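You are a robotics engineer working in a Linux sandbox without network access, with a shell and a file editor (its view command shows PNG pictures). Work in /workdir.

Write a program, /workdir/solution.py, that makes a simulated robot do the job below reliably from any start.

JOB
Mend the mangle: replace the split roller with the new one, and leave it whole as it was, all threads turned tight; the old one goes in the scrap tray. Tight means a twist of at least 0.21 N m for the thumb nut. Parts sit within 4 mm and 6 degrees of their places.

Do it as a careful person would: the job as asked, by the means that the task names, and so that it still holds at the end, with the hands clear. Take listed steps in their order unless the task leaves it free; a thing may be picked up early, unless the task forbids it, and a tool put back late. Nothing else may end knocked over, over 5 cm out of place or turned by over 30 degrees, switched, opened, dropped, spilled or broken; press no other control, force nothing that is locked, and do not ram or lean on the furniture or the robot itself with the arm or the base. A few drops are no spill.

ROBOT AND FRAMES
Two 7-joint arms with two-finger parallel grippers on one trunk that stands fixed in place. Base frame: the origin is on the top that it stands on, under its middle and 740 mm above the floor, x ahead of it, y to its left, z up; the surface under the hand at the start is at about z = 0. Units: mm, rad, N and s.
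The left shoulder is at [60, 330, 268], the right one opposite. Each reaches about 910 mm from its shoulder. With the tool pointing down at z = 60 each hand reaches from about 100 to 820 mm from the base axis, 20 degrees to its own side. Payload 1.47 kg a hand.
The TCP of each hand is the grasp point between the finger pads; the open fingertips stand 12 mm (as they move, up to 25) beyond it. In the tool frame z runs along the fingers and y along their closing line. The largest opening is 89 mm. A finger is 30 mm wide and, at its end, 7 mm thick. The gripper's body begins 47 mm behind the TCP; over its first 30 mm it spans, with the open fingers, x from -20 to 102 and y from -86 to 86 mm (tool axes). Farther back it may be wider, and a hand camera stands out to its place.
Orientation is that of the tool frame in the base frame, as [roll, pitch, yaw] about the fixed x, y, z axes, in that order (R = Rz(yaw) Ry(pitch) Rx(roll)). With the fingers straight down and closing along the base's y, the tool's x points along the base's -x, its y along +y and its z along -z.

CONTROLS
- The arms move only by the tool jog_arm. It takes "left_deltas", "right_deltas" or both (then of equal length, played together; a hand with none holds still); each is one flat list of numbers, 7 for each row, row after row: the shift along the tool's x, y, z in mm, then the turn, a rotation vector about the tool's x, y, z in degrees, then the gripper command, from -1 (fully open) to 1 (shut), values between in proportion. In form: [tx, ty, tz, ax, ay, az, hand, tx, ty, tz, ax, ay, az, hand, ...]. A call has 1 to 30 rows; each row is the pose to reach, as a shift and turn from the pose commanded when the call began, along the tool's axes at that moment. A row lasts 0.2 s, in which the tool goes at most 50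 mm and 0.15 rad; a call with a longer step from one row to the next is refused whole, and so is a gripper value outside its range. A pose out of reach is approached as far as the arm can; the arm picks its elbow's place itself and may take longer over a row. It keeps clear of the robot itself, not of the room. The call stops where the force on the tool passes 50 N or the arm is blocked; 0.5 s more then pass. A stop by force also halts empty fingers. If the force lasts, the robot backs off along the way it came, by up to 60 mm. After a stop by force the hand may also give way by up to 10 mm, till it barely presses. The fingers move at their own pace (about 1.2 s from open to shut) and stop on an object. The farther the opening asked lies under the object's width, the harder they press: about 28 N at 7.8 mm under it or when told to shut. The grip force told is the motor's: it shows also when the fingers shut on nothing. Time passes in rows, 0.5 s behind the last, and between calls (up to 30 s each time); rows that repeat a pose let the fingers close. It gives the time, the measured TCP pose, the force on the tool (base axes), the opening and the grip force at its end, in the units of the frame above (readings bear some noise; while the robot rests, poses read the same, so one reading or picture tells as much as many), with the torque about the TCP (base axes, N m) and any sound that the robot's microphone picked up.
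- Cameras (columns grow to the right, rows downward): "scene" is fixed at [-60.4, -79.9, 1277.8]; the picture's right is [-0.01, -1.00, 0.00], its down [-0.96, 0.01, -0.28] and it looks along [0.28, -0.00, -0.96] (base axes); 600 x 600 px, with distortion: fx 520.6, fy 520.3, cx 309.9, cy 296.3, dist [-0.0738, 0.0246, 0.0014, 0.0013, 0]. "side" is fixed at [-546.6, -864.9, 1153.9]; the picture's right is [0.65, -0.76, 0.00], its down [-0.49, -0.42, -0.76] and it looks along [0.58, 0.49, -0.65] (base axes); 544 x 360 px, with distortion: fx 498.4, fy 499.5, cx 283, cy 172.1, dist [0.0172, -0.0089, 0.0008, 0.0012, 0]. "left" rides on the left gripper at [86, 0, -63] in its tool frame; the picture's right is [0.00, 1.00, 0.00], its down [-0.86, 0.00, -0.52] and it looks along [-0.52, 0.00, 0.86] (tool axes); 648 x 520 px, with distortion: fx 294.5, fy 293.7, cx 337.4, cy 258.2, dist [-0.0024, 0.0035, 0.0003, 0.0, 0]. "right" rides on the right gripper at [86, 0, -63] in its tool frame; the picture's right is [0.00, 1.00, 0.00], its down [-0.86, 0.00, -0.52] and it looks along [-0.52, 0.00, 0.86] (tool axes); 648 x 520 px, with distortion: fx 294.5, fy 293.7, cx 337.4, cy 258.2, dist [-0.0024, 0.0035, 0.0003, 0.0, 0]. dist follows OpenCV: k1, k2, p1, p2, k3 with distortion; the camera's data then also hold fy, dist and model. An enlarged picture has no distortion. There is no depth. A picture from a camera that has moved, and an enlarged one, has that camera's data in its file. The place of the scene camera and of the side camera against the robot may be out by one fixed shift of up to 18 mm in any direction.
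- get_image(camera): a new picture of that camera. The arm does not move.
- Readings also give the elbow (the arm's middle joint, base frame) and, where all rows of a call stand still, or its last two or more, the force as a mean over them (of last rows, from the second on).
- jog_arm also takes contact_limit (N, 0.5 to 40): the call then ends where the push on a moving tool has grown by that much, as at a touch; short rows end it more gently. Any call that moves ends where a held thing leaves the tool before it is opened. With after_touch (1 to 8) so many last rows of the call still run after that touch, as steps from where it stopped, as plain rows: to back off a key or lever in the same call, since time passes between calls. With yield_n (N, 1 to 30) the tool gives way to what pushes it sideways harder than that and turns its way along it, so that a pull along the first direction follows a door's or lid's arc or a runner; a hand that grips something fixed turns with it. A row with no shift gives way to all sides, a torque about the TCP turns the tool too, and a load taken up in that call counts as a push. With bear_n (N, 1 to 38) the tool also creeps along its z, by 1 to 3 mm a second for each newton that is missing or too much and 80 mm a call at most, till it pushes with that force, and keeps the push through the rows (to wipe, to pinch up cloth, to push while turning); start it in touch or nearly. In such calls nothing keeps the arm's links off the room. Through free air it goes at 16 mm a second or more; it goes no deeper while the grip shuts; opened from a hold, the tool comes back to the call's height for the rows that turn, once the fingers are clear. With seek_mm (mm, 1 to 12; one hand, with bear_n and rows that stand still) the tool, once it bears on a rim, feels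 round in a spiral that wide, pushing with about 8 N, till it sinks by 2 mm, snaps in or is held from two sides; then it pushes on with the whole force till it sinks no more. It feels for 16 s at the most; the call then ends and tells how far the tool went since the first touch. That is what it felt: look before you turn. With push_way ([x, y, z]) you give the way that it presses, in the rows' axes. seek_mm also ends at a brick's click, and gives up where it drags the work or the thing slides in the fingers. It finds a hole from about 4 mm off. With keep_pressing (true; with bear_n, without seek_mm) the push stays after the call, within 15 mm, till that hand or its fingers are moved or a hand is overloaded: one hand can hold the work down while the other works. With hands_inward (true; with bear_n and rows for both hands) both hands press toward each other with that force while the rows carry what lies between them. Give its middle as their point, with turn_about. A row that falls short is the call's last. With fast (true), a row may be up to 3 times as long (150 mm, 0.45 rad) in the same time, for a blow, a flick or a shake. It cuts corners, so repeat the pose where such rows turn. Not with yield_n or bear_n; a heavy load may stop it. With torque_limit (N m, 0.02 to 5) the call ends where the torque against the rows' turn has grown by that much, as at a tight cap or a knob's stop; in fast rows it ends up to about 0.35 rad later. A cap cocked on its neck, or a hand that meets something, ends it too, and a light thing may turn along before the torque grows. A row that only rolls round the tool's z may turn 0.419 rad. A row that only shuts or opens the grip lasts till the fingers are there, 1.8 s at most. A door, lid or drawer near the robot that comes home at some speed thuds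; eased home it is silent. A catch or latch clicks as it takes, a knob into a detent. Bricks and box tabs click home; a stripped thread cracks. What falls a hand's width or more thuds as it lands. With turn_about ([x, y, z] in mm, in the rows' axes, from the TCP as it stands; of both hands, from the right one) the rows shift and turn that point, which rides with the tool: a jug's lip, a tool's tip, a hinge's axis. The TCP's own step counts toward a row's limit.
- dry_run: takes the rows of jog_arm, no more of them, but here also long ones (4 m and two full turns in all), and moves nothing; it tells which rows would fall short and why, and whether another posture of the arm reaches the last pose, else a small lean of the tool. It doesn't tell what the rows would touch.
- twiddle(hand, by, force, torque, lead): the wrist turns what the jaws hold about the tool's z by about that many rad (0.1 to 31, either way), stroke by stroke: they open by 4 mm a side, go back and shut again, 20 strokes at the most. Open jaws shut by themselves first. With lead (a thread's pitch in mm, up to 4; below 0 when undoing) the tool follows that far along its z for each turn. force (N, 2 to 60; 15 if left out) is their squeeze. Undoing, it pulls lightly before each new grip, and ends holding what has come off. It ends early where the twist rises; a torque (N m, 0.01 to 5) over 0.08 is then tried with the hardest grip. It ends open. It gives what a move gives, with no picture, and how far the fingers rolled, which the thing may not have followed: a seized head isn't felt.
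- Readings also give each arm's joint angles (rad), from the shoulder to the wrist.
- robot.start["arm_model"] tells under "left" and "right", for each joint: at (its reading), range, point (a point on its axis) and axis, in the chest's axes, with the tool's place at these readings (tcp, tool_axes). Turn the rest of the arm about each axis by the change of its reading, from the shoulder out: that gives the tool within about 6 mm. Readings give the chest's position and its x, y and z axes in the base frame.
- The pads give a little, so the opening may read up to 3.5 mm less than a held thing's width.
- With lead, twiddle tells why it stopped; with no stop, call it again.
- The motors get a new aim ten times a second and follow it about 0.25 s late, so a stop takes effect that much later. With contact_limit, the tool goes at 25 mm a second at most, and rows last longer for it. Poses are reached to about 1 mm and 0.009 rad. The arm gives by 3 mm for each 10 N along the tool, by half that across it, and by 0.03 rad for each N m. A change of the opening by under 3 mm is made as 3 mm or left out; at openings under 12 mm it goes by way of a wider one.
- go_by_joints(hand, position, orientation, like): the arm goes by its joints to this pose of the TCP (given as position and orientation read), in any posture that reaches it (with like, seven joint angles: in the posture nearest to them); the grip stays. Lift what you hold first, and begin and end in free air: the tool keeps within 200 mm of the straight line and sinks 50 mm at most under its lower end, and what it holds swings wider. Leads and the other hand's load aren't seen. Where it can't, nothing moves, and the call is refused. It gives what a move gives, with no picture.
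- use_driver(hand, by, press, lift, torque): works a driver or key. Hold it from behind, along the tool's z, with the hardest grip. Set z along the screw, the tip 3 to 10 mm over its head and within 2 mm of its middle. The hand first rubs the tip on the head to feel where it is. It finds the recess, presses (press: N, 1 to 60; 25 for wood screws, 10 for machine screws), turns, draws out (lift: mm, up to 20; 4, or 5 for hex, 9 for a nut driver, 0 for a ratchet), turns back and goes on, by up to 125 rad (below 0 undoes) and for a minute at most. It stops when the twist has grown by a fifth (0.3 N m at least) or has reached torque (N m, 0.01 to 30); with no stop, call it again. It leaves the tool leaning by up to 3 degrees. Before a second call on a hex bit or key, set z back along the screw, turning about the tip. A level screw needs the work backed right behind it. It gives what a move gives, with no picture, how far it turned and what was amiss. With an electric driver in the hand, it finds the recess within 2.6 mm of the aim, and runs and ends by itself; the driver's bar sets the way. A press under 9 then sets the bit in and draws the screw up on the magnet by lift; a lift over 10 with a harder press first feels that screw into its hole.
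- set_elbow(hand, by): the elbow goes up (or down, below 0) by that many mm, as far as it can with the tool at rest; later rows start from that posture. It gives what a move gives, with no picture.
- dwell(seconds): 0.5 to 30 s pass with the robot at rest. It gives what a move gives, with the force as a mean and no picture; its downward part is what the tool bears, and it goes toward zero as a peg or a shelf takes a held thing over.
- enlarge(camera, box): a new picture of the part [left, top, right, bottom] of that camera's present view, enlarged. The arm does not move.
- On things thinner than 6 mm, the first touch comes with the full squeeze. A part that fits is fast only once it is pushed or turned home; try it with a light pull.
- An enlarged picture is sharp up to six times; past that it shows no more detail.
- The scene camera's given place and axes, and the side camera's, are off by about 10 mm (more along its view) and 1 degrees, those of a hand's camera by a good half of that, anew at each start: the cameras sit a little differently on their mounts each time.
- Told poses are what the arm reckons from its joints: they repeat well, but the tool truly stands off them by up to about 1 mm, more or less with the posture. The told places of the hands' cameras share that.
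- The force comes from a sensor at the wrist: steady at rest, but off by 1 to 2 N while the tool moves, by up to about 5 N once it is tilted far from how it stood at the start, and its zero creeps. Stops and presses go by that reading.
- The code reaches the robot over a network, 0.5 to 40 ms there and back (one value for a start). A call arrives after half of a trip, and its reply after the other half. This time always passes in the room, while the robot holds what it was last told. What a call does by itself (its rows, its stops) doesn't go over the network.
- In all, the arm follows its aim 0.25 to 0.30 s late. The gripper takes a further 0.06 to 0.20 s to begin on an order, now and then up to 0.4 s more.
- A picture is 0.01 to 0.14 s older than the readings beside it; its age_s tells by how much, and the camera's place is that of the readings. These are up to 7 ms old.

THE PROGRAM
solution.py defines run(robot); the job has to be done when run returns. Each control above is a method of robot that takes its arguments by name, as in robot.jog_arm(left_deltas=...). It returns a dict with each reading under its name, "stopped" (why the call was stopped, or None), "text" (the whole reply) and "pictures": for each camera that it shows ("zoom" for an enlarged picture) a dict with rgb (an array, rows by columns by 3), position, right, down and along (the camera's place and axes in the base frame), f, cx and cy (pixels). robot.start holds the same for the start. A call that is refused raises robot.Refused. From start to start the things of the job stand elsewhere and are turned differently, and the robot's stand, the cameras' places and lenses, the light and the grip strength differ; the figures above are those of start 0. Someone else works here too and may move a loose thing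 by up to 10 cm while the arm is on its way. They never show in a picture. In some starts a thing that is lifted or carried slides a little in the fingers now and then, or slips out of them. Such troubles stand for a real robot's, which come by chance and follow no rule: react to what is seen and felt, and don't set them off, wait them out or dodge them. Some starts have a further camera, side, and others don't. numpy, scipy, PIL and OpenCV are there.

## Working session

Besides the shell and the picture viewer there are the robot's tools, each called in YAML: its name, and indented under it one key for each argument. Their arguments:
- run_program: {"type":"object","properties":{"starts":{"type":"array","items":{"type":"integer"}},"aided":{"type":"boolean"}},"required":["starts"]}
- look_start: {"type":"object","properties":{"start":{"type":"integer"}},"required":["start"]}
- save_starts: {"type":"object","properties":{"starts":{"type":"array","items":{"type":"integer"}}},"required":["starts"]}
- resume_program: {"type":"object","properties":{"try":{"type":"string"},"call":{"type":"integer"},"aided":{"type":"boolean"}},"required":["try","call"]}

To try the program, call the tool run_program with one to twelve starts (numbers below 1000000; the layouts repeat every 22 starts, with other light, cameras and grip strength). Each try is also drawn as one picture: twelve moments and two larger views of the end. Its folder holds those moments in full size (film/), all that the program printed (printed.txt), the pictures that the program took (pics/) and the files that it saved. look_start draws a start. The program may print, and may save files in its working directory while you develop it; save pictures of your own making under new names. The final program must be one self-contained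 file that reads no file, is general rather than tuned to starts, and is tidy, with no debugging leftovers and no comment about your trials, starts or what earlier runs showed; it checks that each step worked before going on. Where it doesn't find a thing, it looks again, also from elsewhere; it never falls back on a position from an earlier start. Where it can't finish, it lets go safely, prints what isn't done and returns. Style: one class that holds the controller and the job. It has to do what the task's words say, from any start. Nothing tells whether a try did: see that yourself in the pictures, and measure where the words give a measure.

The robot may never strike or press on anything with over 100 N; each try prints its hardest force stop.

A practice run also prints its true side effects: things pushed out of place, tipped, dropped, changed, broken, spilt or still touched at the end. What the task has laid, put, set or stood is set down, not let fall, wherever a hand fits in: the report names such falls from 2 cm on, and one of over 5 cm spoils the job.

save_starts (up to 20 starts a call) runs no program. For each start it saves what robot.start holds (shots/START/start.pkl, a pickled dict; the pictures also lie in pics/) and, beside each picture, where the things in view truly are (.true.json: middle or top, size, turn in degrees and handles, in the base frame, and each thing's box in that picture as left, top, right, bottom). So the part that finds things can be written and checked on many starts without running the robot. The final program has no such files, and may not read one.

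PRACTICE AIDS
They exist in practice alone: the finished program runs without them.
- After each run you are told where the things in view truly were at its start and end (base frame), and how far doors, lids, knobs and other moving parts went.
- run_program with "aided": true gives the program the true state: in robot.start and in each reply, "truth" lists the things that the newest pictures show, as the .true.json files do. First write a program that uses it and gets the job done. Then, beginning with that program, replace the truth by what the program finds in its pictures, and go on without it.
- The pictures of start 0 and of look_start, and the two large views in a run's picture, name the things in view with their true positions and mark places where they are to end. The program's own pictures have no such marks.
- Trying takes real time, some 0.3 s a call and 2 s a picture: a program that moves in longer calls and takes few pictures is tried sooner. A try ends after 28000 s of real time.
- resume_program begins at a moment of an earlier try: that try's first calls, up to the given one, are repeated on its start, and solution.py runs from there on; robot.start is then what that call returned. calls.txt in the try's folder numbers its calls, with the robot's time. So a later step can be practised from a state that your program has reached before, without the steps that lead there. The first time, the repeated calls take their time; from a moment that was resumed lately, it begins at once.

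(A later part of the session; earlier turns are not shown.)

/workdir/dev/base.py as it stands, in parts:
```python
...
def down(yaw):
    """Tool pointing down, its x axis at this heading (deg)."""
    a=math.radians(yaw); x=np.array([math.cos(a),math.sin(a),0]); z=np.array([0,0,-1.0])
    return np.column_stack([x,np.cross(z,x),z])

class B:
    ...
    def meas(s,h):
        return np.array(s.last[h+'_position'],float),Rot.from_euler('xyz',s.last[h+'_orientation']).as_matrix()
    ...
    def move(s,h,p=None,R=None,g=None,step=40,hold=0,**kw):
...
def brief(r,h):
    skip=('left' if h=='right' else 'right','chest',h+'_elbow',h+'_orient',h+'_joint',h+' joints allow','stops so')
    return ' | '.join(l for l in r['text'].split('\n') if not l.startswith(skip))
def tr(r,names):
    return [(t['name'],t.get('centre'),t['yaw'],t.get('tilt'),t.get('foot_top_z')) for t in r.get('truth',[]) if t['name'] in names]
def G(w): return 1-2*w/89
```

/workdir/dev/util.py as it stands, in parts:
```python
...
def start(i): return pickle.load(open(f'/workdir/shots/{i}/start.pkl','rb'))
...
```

View /workdir/pics/m.png

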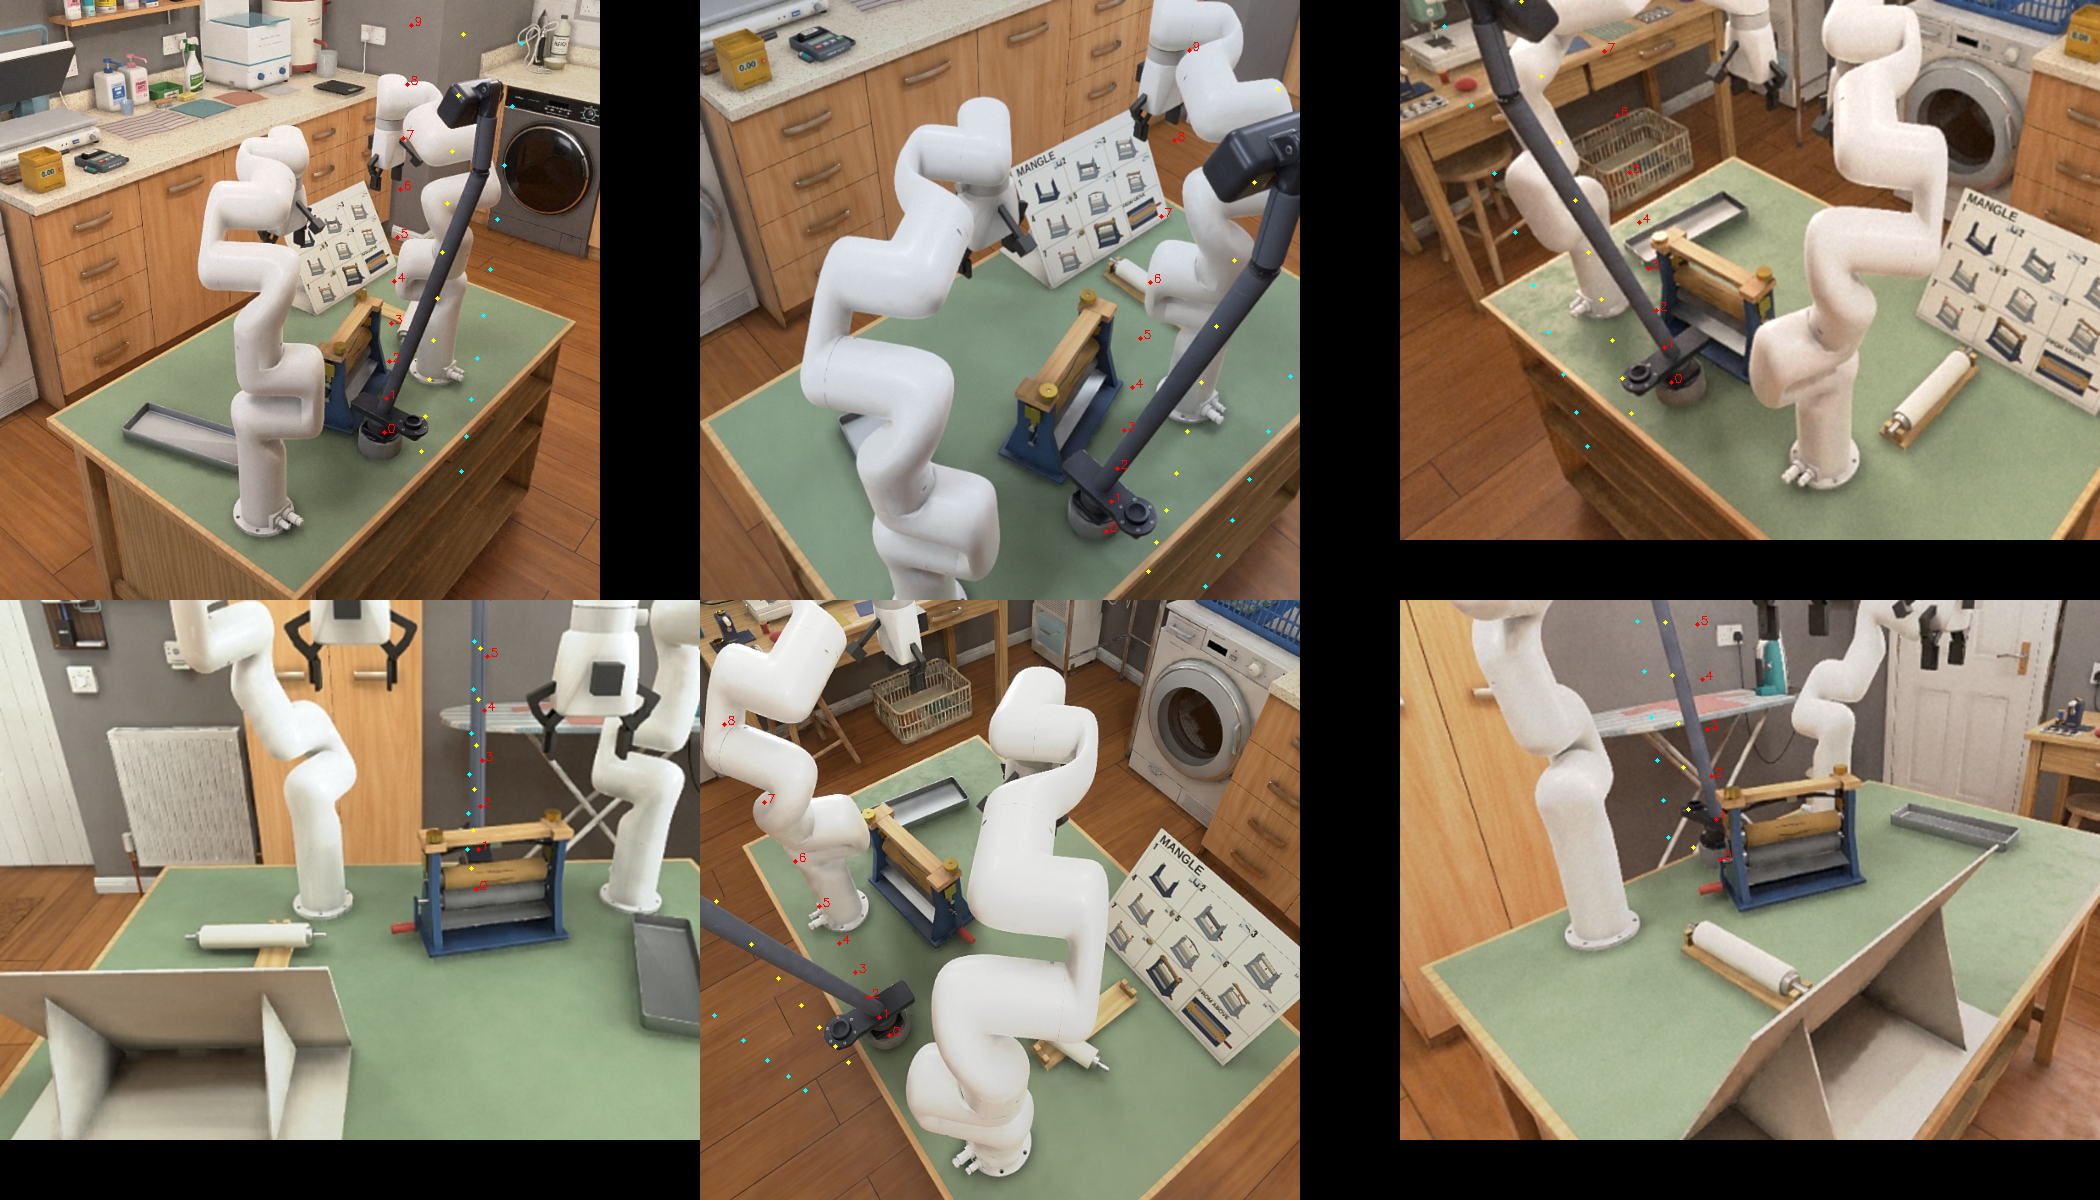

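```bash
cd /workdir; cat dev/base.py > solution.py; cat >> solution.py <<'E'
import pickle, builtins
LOG=open('log.txt','w')
def print(*a): builtins.print(*a,file=LOG,flush=True)
def run(robot):
    b=B(robot); T=robot.start['truth']
    f=[t for t in T if t['name']=='mangle frame'][0]
    c=np.array(f['centre'])*[1,1,0]; A=f['yaw']; a=math.radians(A); u=np.array([math.cos(a),math.sin(a),0]); v=np.array([-u[1],u[0],0]); z=np.array([0,0,1.])
    if A==15: kin(robot,b)
    elif A==6: spin(robot,b,c-120*u-20*v)
def kin(robot,b):
    D=[]; h='left'
    def joints(p,R,like=None):
        t=b.last['t']
        try:
            r=robot.go_by_joints(hand=h,position=list(map(float,p)),orientation=list(map(float,Rot.from_matrix(R).as_euler('xyz'))),**({'like':like} if like else {}))
        except robot.Refused as e: print('refused',e); return
        print('joints',r['t']-t,r['text'].replace('\n',' | ')); b.last=r; b.cmd[h]=b.meas(h)
    def mv(p,y,**k):
        q0=b.last[h+'_joint angles']; c0=b.cmd[h]; t=b.last['t']
        r=b.move(h,p,down(y),**k); D.append(dict(h=h,q0=q0,c0=c0,c1=(np.array(p,float),down(y)),q1=r[h+'_joint angles'],m=b.meas(h),text=r['text'],dt=r['t']-t))
        pickle.dump((robot.start['arm_model'],D),open('kin.pkl','wb'))
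    b.move('right',[300,-450,450])
    mv([400,200,350],180); mv([400,200,350],180,hold=10); mv([500,250,100],240); mv([400,200,350],180); mv([400,200,350],300); mv([400,200,350],400); mv([300,330,250],360)
    mv([120,330,250],360); mv([300,330,250],360); mv([300,330,250],270); mv([120,330,250],270); mv([300,330,250],270); mv([300,330,250],180); mv([120,330,250],180);mv([350,330,350],180)
    joints([250,100,350],down(270),[1.0,-0.5,0,1.0,0,1.5,0])
    mv([200,20,250],270); mv([30,0,250],270); mv([200,20,250],270); mv([200,20,250],180); mv([30,0,250],180); mv([200,20,250],180); mv([200,60,350],180)
    joints([300,330,350],down(0),[0,-0.5,0,1.0,0,1.5,0])
    mv([300,330,140],0); mv([120,330,140],0); mv([300,330,140],0); mv([300,330,140],-90); mv([120,330,140],-90); mv([350,300,350],-90)
    for by in (-60,-60,200):
        t=b.last['t']; r=robot.set_elbow(hand=h,by=by); b.last=r; print('elbow',r['t']-t,r['left_joint angles'],r['left_elbow'],r['stopped'])
def spin(robot,b,n):
    h='right'; z=np.array([0,0,1.])
    b.move('left',[300,400,450])
    b.move(h,n+z*300,down(170),g=G(44)); b.move(h,n+z*246)
    print(b.last['text'])
    def call(rows,**k):
        t=b.last['t']; r=robot.jog_arm(right_deltas=[float(x) for r in rows for x in r],**k); b.last=r
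        print('%.1f'%(r['t']-t),r[h+'_joint angles'],brief(r,h)); return r
    N=12; S=23.9; o=G(40)
    call([[0,0,0,0,0,S*i,o] for i in range(1,N+1)])
    for k in range(9):
        rows=[[0,0,0,0,0,0,1]]+[[0,0,-0.066*i,0,0,-S*i,1] for i in range(1,N+1)]
        if k in (0,7,8):
            call(rows+[rows[-1]]*2)
            if k:
                r=call([[0,0,-i,0,0,0,1] for i in range(1,5)],contact_limit=4)
                print(tr(robot.get_image(camera=h),['thumb nut','mangle frame']))
                if not r['stopped']: break
            call([[0,0,0,0,0,0,o]]+[[0,0,0,0,0,S*i,o] for i in range(1,N+1)])
        else:
            call(rows+[rows[-1][:6]+[o]]+[[0,0,-0.066*N,0,0,-S*(N-i),o] for i in range(1,N+1)])
    call([[0,0,-30,0,0,0,1]]); call([[0,0,12,0,0,0,1]])
    call([[0,0,i,0,0,0,1] for i in range(1,30)],contact_limit=3)
    print(tr(robot.get_image(camera=h),['thumb nut','mangle frame']))
    for k in range(11):
        r=call([[0,0,0,0,0,0,1]]+[[0,0,0.066*i,0,0,S*i,1] for i in range(1,N+1)],torque_limit=0.1)
        if k in (0,3,6) or r['stopped']: print(tr(robot.get_image(camera=h),['thumb nut','mangle frame']))
        if r['stopped']: break
        call([[0,0,0,0,0,0,o]]+[[0,0,0,0,0,-S*i,o] for i in range(1,N+1)])
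    r=robot.twiddle(hand=h,by=3,force=30,torque=0.3,lead=1); print(r['t']-b.last['t'],r['text'])
    print(tr(robot.get_image(camera=h),['thumb nut','mangle frame']))
E
```

```text
(no output)
```

run_program:
  starts: [16,12]
  aided: true

```text
start 16: the program ran to its end; ended at 69 s after 34 calls; force stops 0; side effects: none; picture: runs/010_start16/film.png
truly, at the start (base frame, mm): mangle frame middle [482.0, -114.0, 117.0], turned 15.0 degrees; crank roller middle [512.0, -106.0, 64.0], turned 15.0 degrees; new roller middle [850.0, 50.0, 34.0], turned 90.0 degrees; bearing block middle [366.0, -144.0, 160.0], turned -165.0 degrees; bearing block middle [599.0, -84.0, 160.0], turned 15.0 degrees; leaf spring middle [482.0, -114.0, 190.0], turned 15.0 degrees; top bar middle [482.0, -114.0, 210.0], turned 15.0 degrees; thumb nut middle [371.0, -164.0, 227.0], turned 15.0 degrees; thumb nut middle [593.0, -64.0, 227.0], turned 15.0 degrees; split roller middle [482.0, -114.0, 129.0], turned 15.0 degrees; scrap top [143.0, 45.0, 4.0], turned -5.0 degrees
truly, at the end (base frame, mm): mangle frame middle [482.0, -114.0, 117.0], turned 15.0 degrees; crank roller middle [512.0, -106.0, 64.0], turned 15.0 degrees; new roller middle [850.0, 50.0, 34.0], turned 90.0 degrees; bearing block middle [366.0, -144.0, 160.0], turned -165.0 degrees; bearing block middle [599.0, -84.0, 160.0], turned 15.0 degrees; leaf spring middle [482.0, -114.0, 190.0], turned 15.0 degrees; top bar middle [482.0, -114.0, 210.0], turned 15.0 degrees; thumb nut middle [371.0, -164.0, 227.0], turned 15.0 degrees; thumb nut middle [593.0, -64.0, 227.0], turned 15.0 degrees; split roller middle [482.0, -114.0, 129.0], turned 15.0 degrees; scrap top [143.0,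 45.0, 4.0], turned -5.0 degrees

start 12: the program ran to its end; ended at 143 s after 42 calls; force stops 0; side effects: none; picture: runs/010_start12/film.png
truly, at the start (base frame, mm): mangle frame middle [429.0, -61.0, 117.0], turned 6.0 degrees; crank roller middle [460.0, -58.0, 64.0], turned 6.0 degrees; new roller middle [850.0, 50.0, 34.0], turned 90.0 degrees; bearing block middle [309.0, -73.0, 160.0], turned -174.0 degrees; bearing block middle [549.0, -48.0, 160.0], turned 6.0 degrees; leaf spring middle [429.0, -61.0, 190.0], turned 6.0 degrees; top bar middle [429.0, -61.0, 210.0], turned 6.0 degrees; thumb nut middle [312.0, -94.0, 227.0], turned 6.0 degrees; thumb nut middle [546.0, -28.0, 227.0], turned 6.0 degrees; split roller middle [429.0, -61.0, 129.0], turned 6.0 degrees; scrap top [180.0, 50.0, 4.0], turned 5.0 degrees
truly, at the end (base frame, mm): mangle frame middle [429.0, -61.0, 117.0], turned 6.0 degrees; crank roller middle [460.0, -58.0, 64.0], turned 6.0 degrees; new roller middle [850.0, 50.0, 34.0], turned 90.0 degrees; bearing block middle [309.0, -73.0, 160.0], turned -174.0 degrees; bearing block middle [549.0, -48.0, 160.0], turned 6.0 degrees; leaf spring middle [429.0, -61.0, 190.0], turned 6.0 degrees; top bar middle [429.0, -61.0, 210.0], turned 6.0 degrees; thumb nut middle [312.0, -94.0, 227.0], turned 157.0 degrees; thumb nut middle [546.0, -28.0, 227.0], turned 6.0 degrees; split roller middle [429.0, -61.0, 129.0], turned 6.0 degrees; scrap top [180.0, 50.0, 4.0], turned 5.0 degrees; scrap tray middle [180.0, 50.0, 15.0], turned 5.0 degrees
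```

```bash
cd /workdir; ls runs/010_start16 runs/010_start12; cut -c1-420 runs/010_start16/log.txt | sed 's/left_//g' | grep -v '^joints'| cut -c1-40,150-420;  grep '^joints' runs/010_start16/log.txt | cut -c1-330; tail -n +17 runs/010_start12/log.txt | sed 's/right_//g; s/finger_force/ff/; s/position/p/' | cut -c1-270
```

```text
runs/010_start12:
calls.txt
film
film.png
log.txt
pics
printed.txt
solution.py

runs/010_start16:
calls.txt
film
film.png
kin.pkl
log.txt
pics
printed.txt
solution.py
move left [120. 330. 250.] -> t: 22.4 | er_force: 0.1 | left hand out of reach, approached as far as the arm can: row 5 (row 5: the arm would meet the robot's body; short by 22.0 mm and 0.0 rad)
move left [120. 330. 250.] -> t: 28.1 | er_force: 0.0 | left hand out of reach, approached as far as the arm can: row 3 (row 3: the arm would meet the robot's body; short by 14.0 mm and 0.0 rad)
move left [120. 330. 250.] -> t: 33.6 | ger_force: 0.0 | left hand out of reach, approached as far as the arm can: row 3 (row 3: the arm would meet the robot's body; short by 17.0 mm and 0.0 rad)
move left [ 30.   0. 250.] -> t: 41.5 | r_force: 0.1 | left hand out of reach, approached as far as the arm can: row 5 (row 5: the arm would meet the robot's body; short by 20.0 mm and 0.0 rad)
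move left [ 30.   0. 250.] -> t: 47.6 | _force: 0.0 | left hand out of reach, approached as far as the arm can: row 5 (row 5: the arm would meet the robot's body; short by 37.0 mm and 0.0 rad)
move left [120. 330. 140.] -> t: 56.8 | ger_force: 0.2 | left hand out of reach, approached as far as the arm can: row 4 (row 4: the arm would meet the robot's body; short by 37.0 mm and 0.0 rad)
move left [120. 330. 140.] -> t: 62.3 | ger_force: 0.1 | left hand out of reach, approached as far as the arm can: row 3 (row 3: the arm would meet the robot's body; short by 21.0 mm and 0.0 rad)
elbow 1.1000000000000085 [1.719, -1.262,
elbow 1.0999999999999943 [2.03, -1.489, 
elbow 2.0999999999999943 [0.483, -0.654,
joints 3.3999999999999986 t: 38.5 | left_position: [249.4, 99.9, 350.4] | left_orientation: [-3.138, 0.003, -1.571] | left_force: [0.2, 0.2, 0.1] | left_ft_torque: [-0.03, 0.03, -0.01] | left_width: 88.9 | left_finger_force: 0.1 | left_joint angles: [1.649, -0.73, -0.496, 2.218, -0.326, 1.592, -0.312] | left_elbow: [97.0, 489.0,
joints 3.200000000000003 t: 53.5 | left_position: [300.2, 330.3, 350.0] | left_orientation: [3.14, 0.002, 0.0] | left_force: [0.0, 0.3, 0.0] | left_ft_torque: [-0.05, -0.01, 0.0] | left_width: 88.9 | left_finger_force: 0.1 | left_joint angles: [1.054, -1.054, -0.527, 2.307, -0.464, 1.799, 0.661] | left_elbow: [-31.9, 545.0, 451.
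elbow: [37.9, -413.9, 552.9]
right joints allow a turn about the tool's z of: [6.109, -1.92]
chest p: [-0.0, -0.1, 267.9]
chest axes: [[1.0, 0.0, 0.0], [0.0, 1.0, 0.0], [0.0, 0.0, 1.0]]
2.9 [0.208, -0.496, 0.471, 2.407, 0.236, 1.19, 2.585] t: 7.3 | p: [312.1, -93.2, 245.2] | force: [0.1, 0.6, 0.0] | ft_torque: [-0.09, 0.02, 0.0] | width: 39.9 | ff: 0.0
3.9 [1.119, -0.461, -0.318, 2.407, -0.155, 1.18, -2.084] t: 11.2 | p: [312.6, -94.1, 246.1] | force: [1.0, -4.3, 1.8] | mean force: [1.01, -4.06, 1.47] | ft_torque: [-0.27, 0.02, -0.02] | width: 30.0 | ff: 28.0
4.0 [0.197, -0.497, 0.48, 2.402, 0.241, 1.197, 2.576] t: 15.2 | p: [311.6, -93.0, 246.8] | force: [0.7, 0.5, 0.0] | ft_torque: [-0.06, 0.11, 0.0] | width: 39.9 | ff: 0.1
6.5 [0.195, -0.496, 0.482, 2.398, 0.239, 1.203, 2.583] t: 21.7 | p: [311.9, -93.2, 247.3] | force: [-0.1, 0.2, 0.2] | ft_torque: [-0.03, -0.01, 0.0] | width: 39.1 | ff: 0.0
6.5 [0.197, -0.501, 0.478, 2.4, 0.239, 1.203, 2.58] t: 28.2 | p: [311.8, -93.6, 248.5] | force: [0.1, 0.5, 0.1] | ft_torque: [-0.08, 0.04, 0.0] | width: 39.9 | ff: 0.0
7.1 [0.201, -0.499, 0.476, 2.398, 0.239, 1.203, 2.58] t: 35.3 | p: [311.9, -93.1, 249.0] | force: [0.2, 0.3, 0.3] | ft_torque: [-0.04, 0.04, -0.01] | width: 39.5 | ff: 0.1
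6.4 [0.202, -0.497, 0.473, 2.395, 0.237, 1.208, 2.581] t: 41.7 | p: [311.4, -93.1, 249.8] | force: [0.5, 0.5, 0.8] | ft_torque: [-0.07, 0.07, -0.01] | width: 39.9 | ff: 0.1
6.5 [0.204, -0.497, 0.469, 2.391, 0.237, 1.21, 2.58] t: 48.2 | p: [312.0, -93.2, 250.6] | force: [0.2, 0.4, 0.2] | ft_torque: [-0.05, 0.03, 0.0] | width: 39.5 | ff: 0.0
6.7 [0.202, -0.497, 0.473, 2.389, 0.237, 1.213, 2.583] t: 54.9 | p: [311.3, -92.8, 251.2] | force: [0.1, -0.2, 0.3] | ft_torque: [0.04, 0.02, 0.0] | width: 39.5 | ff: 0.1
4.1 [1.127, -0.469, -0.325, 2.396, -0.157, 1.194, -2.079] t: 59.0 | p: [312.3, -94.0, 252.0] | force: [2.8, -2.2, 1.0] | mean force: [2.39, -1.91, 0.84] | ft_torque: [-0.06, -0.05, 0.0] | width: 30.0 | ff: 27.4
1.4 [1.127, -0.469, -0.323, 2.386, -0.155, 1.206, -2.079] t: 60.4 | p: [312.4, -93.9, 255.1] | force: [2.3, -1.6, -1.4] | ft_torque: [-0.12, 0.01, 0.0] | width: 30.0 | ff: 27.8
[('mangle frame', [429.0, -61.0, 117.0], 6.0, 0, [0.0, 234.0]), ('thumb nut', [311.0, -94.0, 236.0], 112.0, 0, [228.0, 245.0]), ('thumb nut', [546.0, -28.0, 227.0], 6.0, 0, [218.0, 235.0])]
0.7 [1.127, -0.483, -0.305, 2.309, -0.143, 1.295, -2.075] t: 61.1 | p: [310.7, -93.0, 286.2] | force: [0.4, 0.5, -0.3] | ft_torque: [-0.05, 0.07, -0.01] | width: 30.0 | ff: 28.1
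0.7 [1.124, -0.476, -0.311, 2.34, -0.147, 1.258, -2.077] t: 61.8 | p: [311.7, -93.3, 273.5] | force: [0.6, 0.2, -0.6] | ft_torque: [-0.02, 0.1, 0.0] | width: 30.0 | ff: 28.1
3.4 [1.121, -0.473, -0.312, 2.37, -0.148, 1.223, -2.077] t: 65.2 | p: [312.1, -93.2, 261.7] | force: [0.5, -0.2, 0.7] | ft_torque: [0.02, 0.08, 0.0] | width: 30.0 | ff: 28.0 | stopped in row 15 (right hand): the force on the tool changed by as much as was asked; the com
[('mangle frame', [429.0, -61.0, 117.0], 6.0, 0, [0.0, 234.0]), ('thumb nut', [311.0, -93.0, 243.0], 112.0, 0, [234.0, 251.0]), ('thumb nut', [546.0, -28.0, 227.0], 6.0, 0, [218.0, 235.0])]
3.2 [0.183, -0.506, 0.48, 2.365, 0.239, 1.244, 2.569] t: 68.4 | p: [311.8, -93.3, 261.1] | force: [0.8, 0.9, 0.2] | ft_torque: [-0.13, 0.08, -0.01] | width: 30.0 | ff: 28.2
[('mangle frame', [429.0, -61.0, 117.0], 6.0, 0, [0.0, 234.0]), ('thumb nut', [311.0, -94.0, 242.0], -175.0, 0, [233.0, 251.0]), ('thumb nut', [546.0, -28.0, 227.0], 6.0, 0, [218.0, 235.0])]
3.5 [1.094, -0.469, -0.29, 2.372, -0.134, 1.22, -2.093] t: 71.9 | p: [311.3, -93.0, 261.6] | force: [0.0, 0.0, 0.6] | ft_torque: [0.0, 0.0, -0.01] | width: 39.9 | ff: 0.1
4.6 [0.176, -0.508, 0.487, 2.367, 0.239, 1.246, 2.571] t: 76.5 | p: [311.6, -94.6, 259.8] | force: [-1.5, -6.1, 0.8] | ft_torque: [-0.05, 0.12, -0.01] | width: 28.9 | ff: 28.0
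3.9 [1.091, -0.466, -0.286, 2.374, -0.136, 1.218, -2.089] t: 80.4 | p: [311.8, -93.1, 260.5] | force: [0.1, 0.3, 1.0] | ft_torque: [-0.05, 0.0, 0.0] | width: 40.3 | ff: 0.1
3.7 [0.162, -0.513, 0.497, 2.368, 0.248, 1.244, 2.566] t: 84.1 | p: [312.2, -94.3, 259.6] | force: [0.9, -3.2, 1.5] | ft_torque: [-0.08, 0.03, 0.02] | width: 30.0 | ff: 27.6
3.6 [1.108, -0.468, -0.304, 2.375, -0.14, 1.218, -2.091] t: 87.7 | p: [311.6, -93.5, 259.3] | force: [0.5, -0.4, 0.5] | ft_torque: [0.05, 0.08, 0.0] | width: 39.9 | ff: 0.1
4.1 [0.169, -0.508, 0.492, 2.37, 0.243, 1.243, 2.567] t: 91.8 | p: [311.8, -94.4, 258.6] | force: [1.2, -5.2, 1.9] | ft_torque: [-0.09, 0.0, 0.02] | width: 29.3 | ff: 27.3
[('mangle frame', [429.0, -61.0, 117.0], 6.0, 0, [0.0, 234.0]), ('thumb nut', [312.0, -94.0, 230.0], 46.0, 0, [222.0, 239.0]), ('thumb nut', [546.0, -28.0, 227.0], 6.0, 0, [218.0, 235.0])]
3.9 [1.079, -0.464, -0.278, 2.379, -0.129, 1.211, -2.1] t: 95.7 | p: [311.5, -92.8, 258.8] | force: [0.1, -0.1, 0.0] | ft_torque: [0.03, 0.01, -0.01] | width: 39.5 | ff: 0.0
5.0 [0.148, -0.513, 0.51, 2.372, 0.255, 1.241, 2.559] t: 100.7 | p: [311.9, -94.3, 257.3] | force: [0.2, -2.7, 1.6] | ft_torque: [-0.07, 0.0, 0.01] | width: 30.0 | ff: 28.1
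3.5 [1.086, -0.464, -0.284, 2.379, -0.133, 1.213, -2.093] t: 104.2 | p: [311.5, -93.6, 257.8] | force: [0.0, 0.6, 0.7] | ft_torque: [-0.09, 0.0, -0.01] | width: 39.9 | ff: 0.1
4.9 [0.159, -0.51, 0.503, 2.372, 0.25, 1.241, 2.562] t: 109.1 | p: [311.9, -94.5, 257.1] | force: [1.0, -3.3, 1.7] | ft_torque: [-0.07, 0.04, 0.02] | width: 29.6 | ff: 27.8
3.5 [1.103, -0.463, -0.298, 2.379, -0.14, 1.211, -2.091] t: 112.6 | p: [311.9, -92.8, 257.1] | force: [0.1, 0.3, 0.8] | ft_torque: [-0.05, 0.01, -0.01] | width: 39.5 | ff: 0.1
3.9 [0.168, -0.51, 0.496, 2.377, 0.246, 1.234, 2.567] t: 116.5 | p: [312.0, -94.5, 256.3] | force: [0.5, -3.4, 2.2] | ft_torque: [0.0, 0.02, 0.02] | width: 29.6 | ff: 27.9
[('mangle frame', [429.0, -61.0, 117.0], 6.0, 0, [0.0, 234.0]), ('thumb nut', [312.0, -94.0, 228.0], -94.0, 0, [219.0, 236.0]), ('thumb nut', [546.0, -28.0, 227.0], 6.0, 0, [218.0, 235.0])]
3.6 [1.11, -0.464, -0.305, 2.381, -0.141, 1.208, -2.089] t: 120.1 | p: [312.1, -92.9, 256.5] | force: [0.0, 0.2, 1.0] | ft_torque: [-0.03, 0.0, -0.01] | width: 39.5 | ff: 0.1
3.9 [0.173, -0.51, 0.492, 2.381, 0.246, 1.229, 2.569] t: 124.0 | p: [311.7, -94.4, 255.7] | force: [0.5, -3.0, 1.7] | ft_torque: [-0.05, 0.04, 0.03] | width: 29.6 | ff: 28.0
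3.5 [1.107, -0.464, -0.305, 2.384, -0.141, 1.206, -2.086] t: 127.5 | p: [312.2, -93.6, 255.5] | force: [0.1, 0.5, 0.5] | ft_torque: [-0.08, 0.02, -0.01] | width: 39.9 | ff: 0.1
3.4 [0.572, -0.449, 0.157, 2.388, 0.073, 1.199, 0.611] t: 130.9 | p: [311.4, -94.0, 254.8] | force: [-1.7, -1.4, 1.3] | ft_torque: [-0.03, 0.07, -0.18] | width: 28.9 | ff: 27.6 | stopped in row 10 (right hand): the torque grew by the amount asked; the commanded pose is 
[('mangle frame', [429.0, -61.0, 117.0], 6.0, 0, [0.0, 234.0]), ('thumb nut', [312.0, -94.0, 227.0], 169.0, 0, [218.0, 235.0]), ('thumb nut', [546.0, -28.0, 227.0], 6.0, 0, [218.0, 235.0])]
12.5 t: 143.4
left_p: [299.7, 399.8, 450.1]
left_orientation: [3.141, 0.0, -3.141]
left_force: [-0.3, -0.1, -0.4]
left_mean force: [0.02, -0.14, -0.27]
left_ft_torque: [0.02, -0.05, 0.0]
left_width: 88.9
left_ff: 0.1
left_joint angles: [1.105, -0.979, -0.532, 1.904, -0.506, 2.087, -2.62]
left_elbow: [-14.1, 537.1, 469.0]
p: [311.9, -94.0, 254.6]
orientation: [3.141, 0.0, -0.129]
force: [0.2, 0.3, 0.9]
mean force: [0.43, 0.21, 0.79]
ft_torque: [-0.05, 0.03, 0.0]
width: 44.5
ff: 0.1
joint angles: [0.529, -0.45, 0.194, 2.388, 0.091, 1.199, 0.799]
elbow: [-15.0, -362.1, 553.9]
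chest p: [-0.0, -0.1, 267.9]
chest axes: [[1.0, 0.0, 0.0], [0.0, 1.0, 0.0], [0.0, 0.0, 1.0]]
fingers rolled: 0.017
strokes: 2
stopped: the twist at the wrist rose to the torque asked for
[('mangle frame', [429.0, -61.0, 117.0], 6.0, 0, [0.0, 234.0]), ('thumb nut', [312.0, -94.0, 227.0], 157.0, 0, [218.0, 235.0]), ('thumb nut', [546.0, -28.0, 227.0], 6.0, 0, [218.0, 235.0])]
```

```bash
cd /workdir; cat > dev/kin0.py <<'E'
import pickle, numpy as np
from scipy.spatial.transform import Rotation as Rot
np.set_printoptions(precision=2,suppress=True,linewidth=200)
M,D=pickle.load(open('/workdir/runs/010_start16/kin.pkl','rb'))
m=M['left']; at=np.array(m['at']); P=np.array(m['point'])+[0,0,268]; A=np.array(m['axis']); A/=np.linalg.norm(A,axis=1)[:,None]
def fk(q):
    R=np.eye(3); t=np.zeros(3); pts=[]; ax=[]
    for i in range(7):
        pts.append(R@P[i]+t); ax.append(R@A[i])
        r=Rot.from_rotvec(A[i]*(q[i]-at[i])).as_matrix(); t=t+R@(P[i]-r@P[i]); R=R@r
    p=R@(np.array(m['tcp'])+[0,0,268])+t; Rt=R@np.array(m['tool_axes']).T
    pts=np.array(pts); ax=np.array(ax)
    return p,Rt,np.vstack([np.cross(ax,p-pts).T/300,ax.T]),pts,ax
if __name__=='__main__':
  print(fk(np.zeros(7))[3],fk(np.zeros(7))[4],fk(np.zeros(7))[:2])
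  for d in D:
    q=np.array(d['q0']); p0,R0=fk(q)[:2]; p1,R1=d['m']; rv=Rot.from_matrix(R1@R0.T).as_rotvec()
    for s in list(np.linspace(0,1,60))+[1,1]:
        p,R,J=fk(q)[:3]; e=np.r_[(p0+(p1-p0)*s-p)/300,Rot.from_matrix(Rot.from_rotvec(rv*s).as_matrix()@R0@R.T).as_rotvec()]
        q=q+np.linalg.pinv(J)@e
    print(np.round(p1),round(np.degrees(np.arctan2(R1[1,0],R1[0,0]))),np.array(d['q1']),'pinv err',(q-d['q1'])[[0,1,2,6]],'%.1f'%d['dt'],'BODY' if 'meet' in d['text'] else '')
E
python3 dev/kin0.py
```

```text
[[  60.    330.    268.  ]
 [  60.    330.    268.  ]
 [  59.97  330.02  561.02]
 [ 112.5   330.    561.01]
 [  35.05  330.05  903.54]
 [  35.05  330.05  903.54]
 [ -40.88  330.   1000.56]] [[ 0.  0. -1.]
 [ 0.  1.  0.]
 [-0. -0. -1.]
 [ 0.  1. -0.]
 [-0. -0. -1.]
 [-0.  1. -0.]
 [-0. -0. -1.]] (array([ -40.84,  330.  , 1150.36]), array([[-1., -0.,  0.],
       [ 0., -1.,  0.],
       [ 0.,  0.,  1.]]))
[400. 200. 350.] 180 [ 0.52 -0.39 -0.12  2.07 -0.04  1.45 -2.73] pinv err [ 0.  0. -0.  0.] 1.6 
[400. 200. 350.] 180 [ 0.52 -0.39 -0.12  2.07 -0.05  1.45 -2.73] pinv err [ 0. -0.  0.  0.] 2.7 
[500. 250. 100.] -120 [ 0.35  0.12 -0.17  2.3   0.02  0.72 -1.93] pinv err [ 0.01 -0.   -0.01  0.  ] 2.4 
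[399. 200. 350.] 180 [ 0.5  -0.39 -0.1   2.07 -0.04  1.46 -2.73] pinv err [ 0.01  0.   -0.01  0.  ] 2.4 
[400. 201. 350.] -60 [ 0.17 -0.39  0.15  2.07  0.06  1.46 -0.74] pinv err [-0.01  0.    0.01 -0.  ] 3.9 
[401. 200. 350.] 40 [-0.13 -0.42  0.38  2.06  0.16  1.47  0.91] pinv err [-0.01 -0.    0.01 -0.01] 3.4 
[299. 330. 249.] 0 [-0.01 -0.86  0.    2.66  0.01  1.34 -0.01] pinv err [-0. -0.  0. -0.] 1.8 
[142. 330. 250.] 0 [-0.01 -1.59  0.    2.84  0.    1.89 -0.01] pinv err [-0. -0. -0. -0.] 1.6 BODY
[300. 330. 250.] 0 [-0.01 -0.85  0.    2.65  0.    1.34 -0.01] pinv err [-0. -0.  0. -0.] 1.3 
[300. 330. 250.] -90 [ 0.42 -0.9  -0.31  2.65 -0.25  1.38 -1.3 ] pinv err [ 0. -0. -0.  0.] 3.2 
[206. 330. 250.] -90 [ 0.36 -1.33 -0.19  2.8  -0.19  1.67 -1.27] pinv err [0. 0. 0. 0.] 1.2 BODY
[300. 330. 249.] -90 [ 0.42 -0.9  -0.31  2.65 -0.25  1.38 -1.3 ] pinv err [ 0. -0. -0. -0.] 1.1 
[300. 330. 249.] -180 [ 0.84 -1.07 -0.58  2.62 -0.5   1.51 -2.58] pinv err [ 0.01 -0.01 -0.    0.01] 3.2 
[209. 330. 250.] -180 [ 0.73 -1.42 -0.37  2.77 -0.37  1.75 -2.54] pinv err [ 0. -0. -0.  0.] 1.2 BODY
[351. 329. 349.] 180 [ 0.94 -0.82 -0.58  2.22 -0.41  1.66 -2.66] pinv err [ 0. -0. -0.  0.] 1.5 
[201.  20. 250.] -90 [ 1.74 -0.53 -0.51  2.4  -0.26  1.22 -0.19] pinv err [ 0.  0. -0. -0.] 1.4 
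[ 49.   2. 250.] -90 [ 1.86 -0.52 -0.22  2.45 -0.11  1.2   0.14] pinv err [ 0.02 -0.   -0.02  0.01] 1.6 BODY
[201.  20. 251.] -90 [ 1.74 -0.53 -0.51  2.4  -0.26  1.22 -0.19] pinv err [-0.02  0.01  0.02 -0.01] 1.3 
[201.  20. 250.] 180 [ 2.09 -0.68 -0.77  2.39 -0.47  1.3  -1.57] pinv err [-0. -0.  0. -0.] 3.2 
[ 68.   4. 251.] -180 [ 2.21 -0.61 -0.55  2.44 -0.32  1.25 -1.29] pinv err [-0.  0.  0. -0.] 1.6 BODY
[201.  20. 250.] 180 [ 2.09 -0.68 -0.77  2.39 -0.47  1.3  -1.56] pinv err [ 0. -0. -0. -0.] 1.5 
[200.  60. 350.] 180 [ 2.04 -0.79 -0.59  2.2  -0.41  1.62 -1.58] pinv err [-0. -0.  0.  0.] 1.2 
[299. 330. 140.] 0 [ 0.93 -1.15 -0.91  2.86 -0.83  1.33  0.7 ] pinv err [-0.  0.  0. -0.] 1.9 
[194. 330. 140.] 0 [ 0.62 -1.71 -0.6   3.12 -0.6   1.73  0.61] pinv err [ 0. -0. -0.  0.] 1.4 BODY
[300. 330. 139.] 0 [ 0.93 -1.13 -0.91  2.86 -0.82  1.32  0.69] pinv err [ 0.01 -0.01 -0.    0.  ] 1.2 
[300. 330. 140.] -90 [ 1.14 -1.42 -1.02  2.83 -1.    1.58 -0.7 ] pinv err [-0.  0. -0. -0.] 3.1 
[214. 330. 140.] -90 [ 0.87 -1.72 -0.78  3.05 -0.79  1.79 -0.76] pinv err [ 0. -0.  0.  0.] 1.2 BODY
[350. 298. 350.] -90 [ 1.4  -1.02 -0.7   2.19 -0.59  1.81 -0.73] pinv err [ 0.  0.  0. -0.] 2.0 
```

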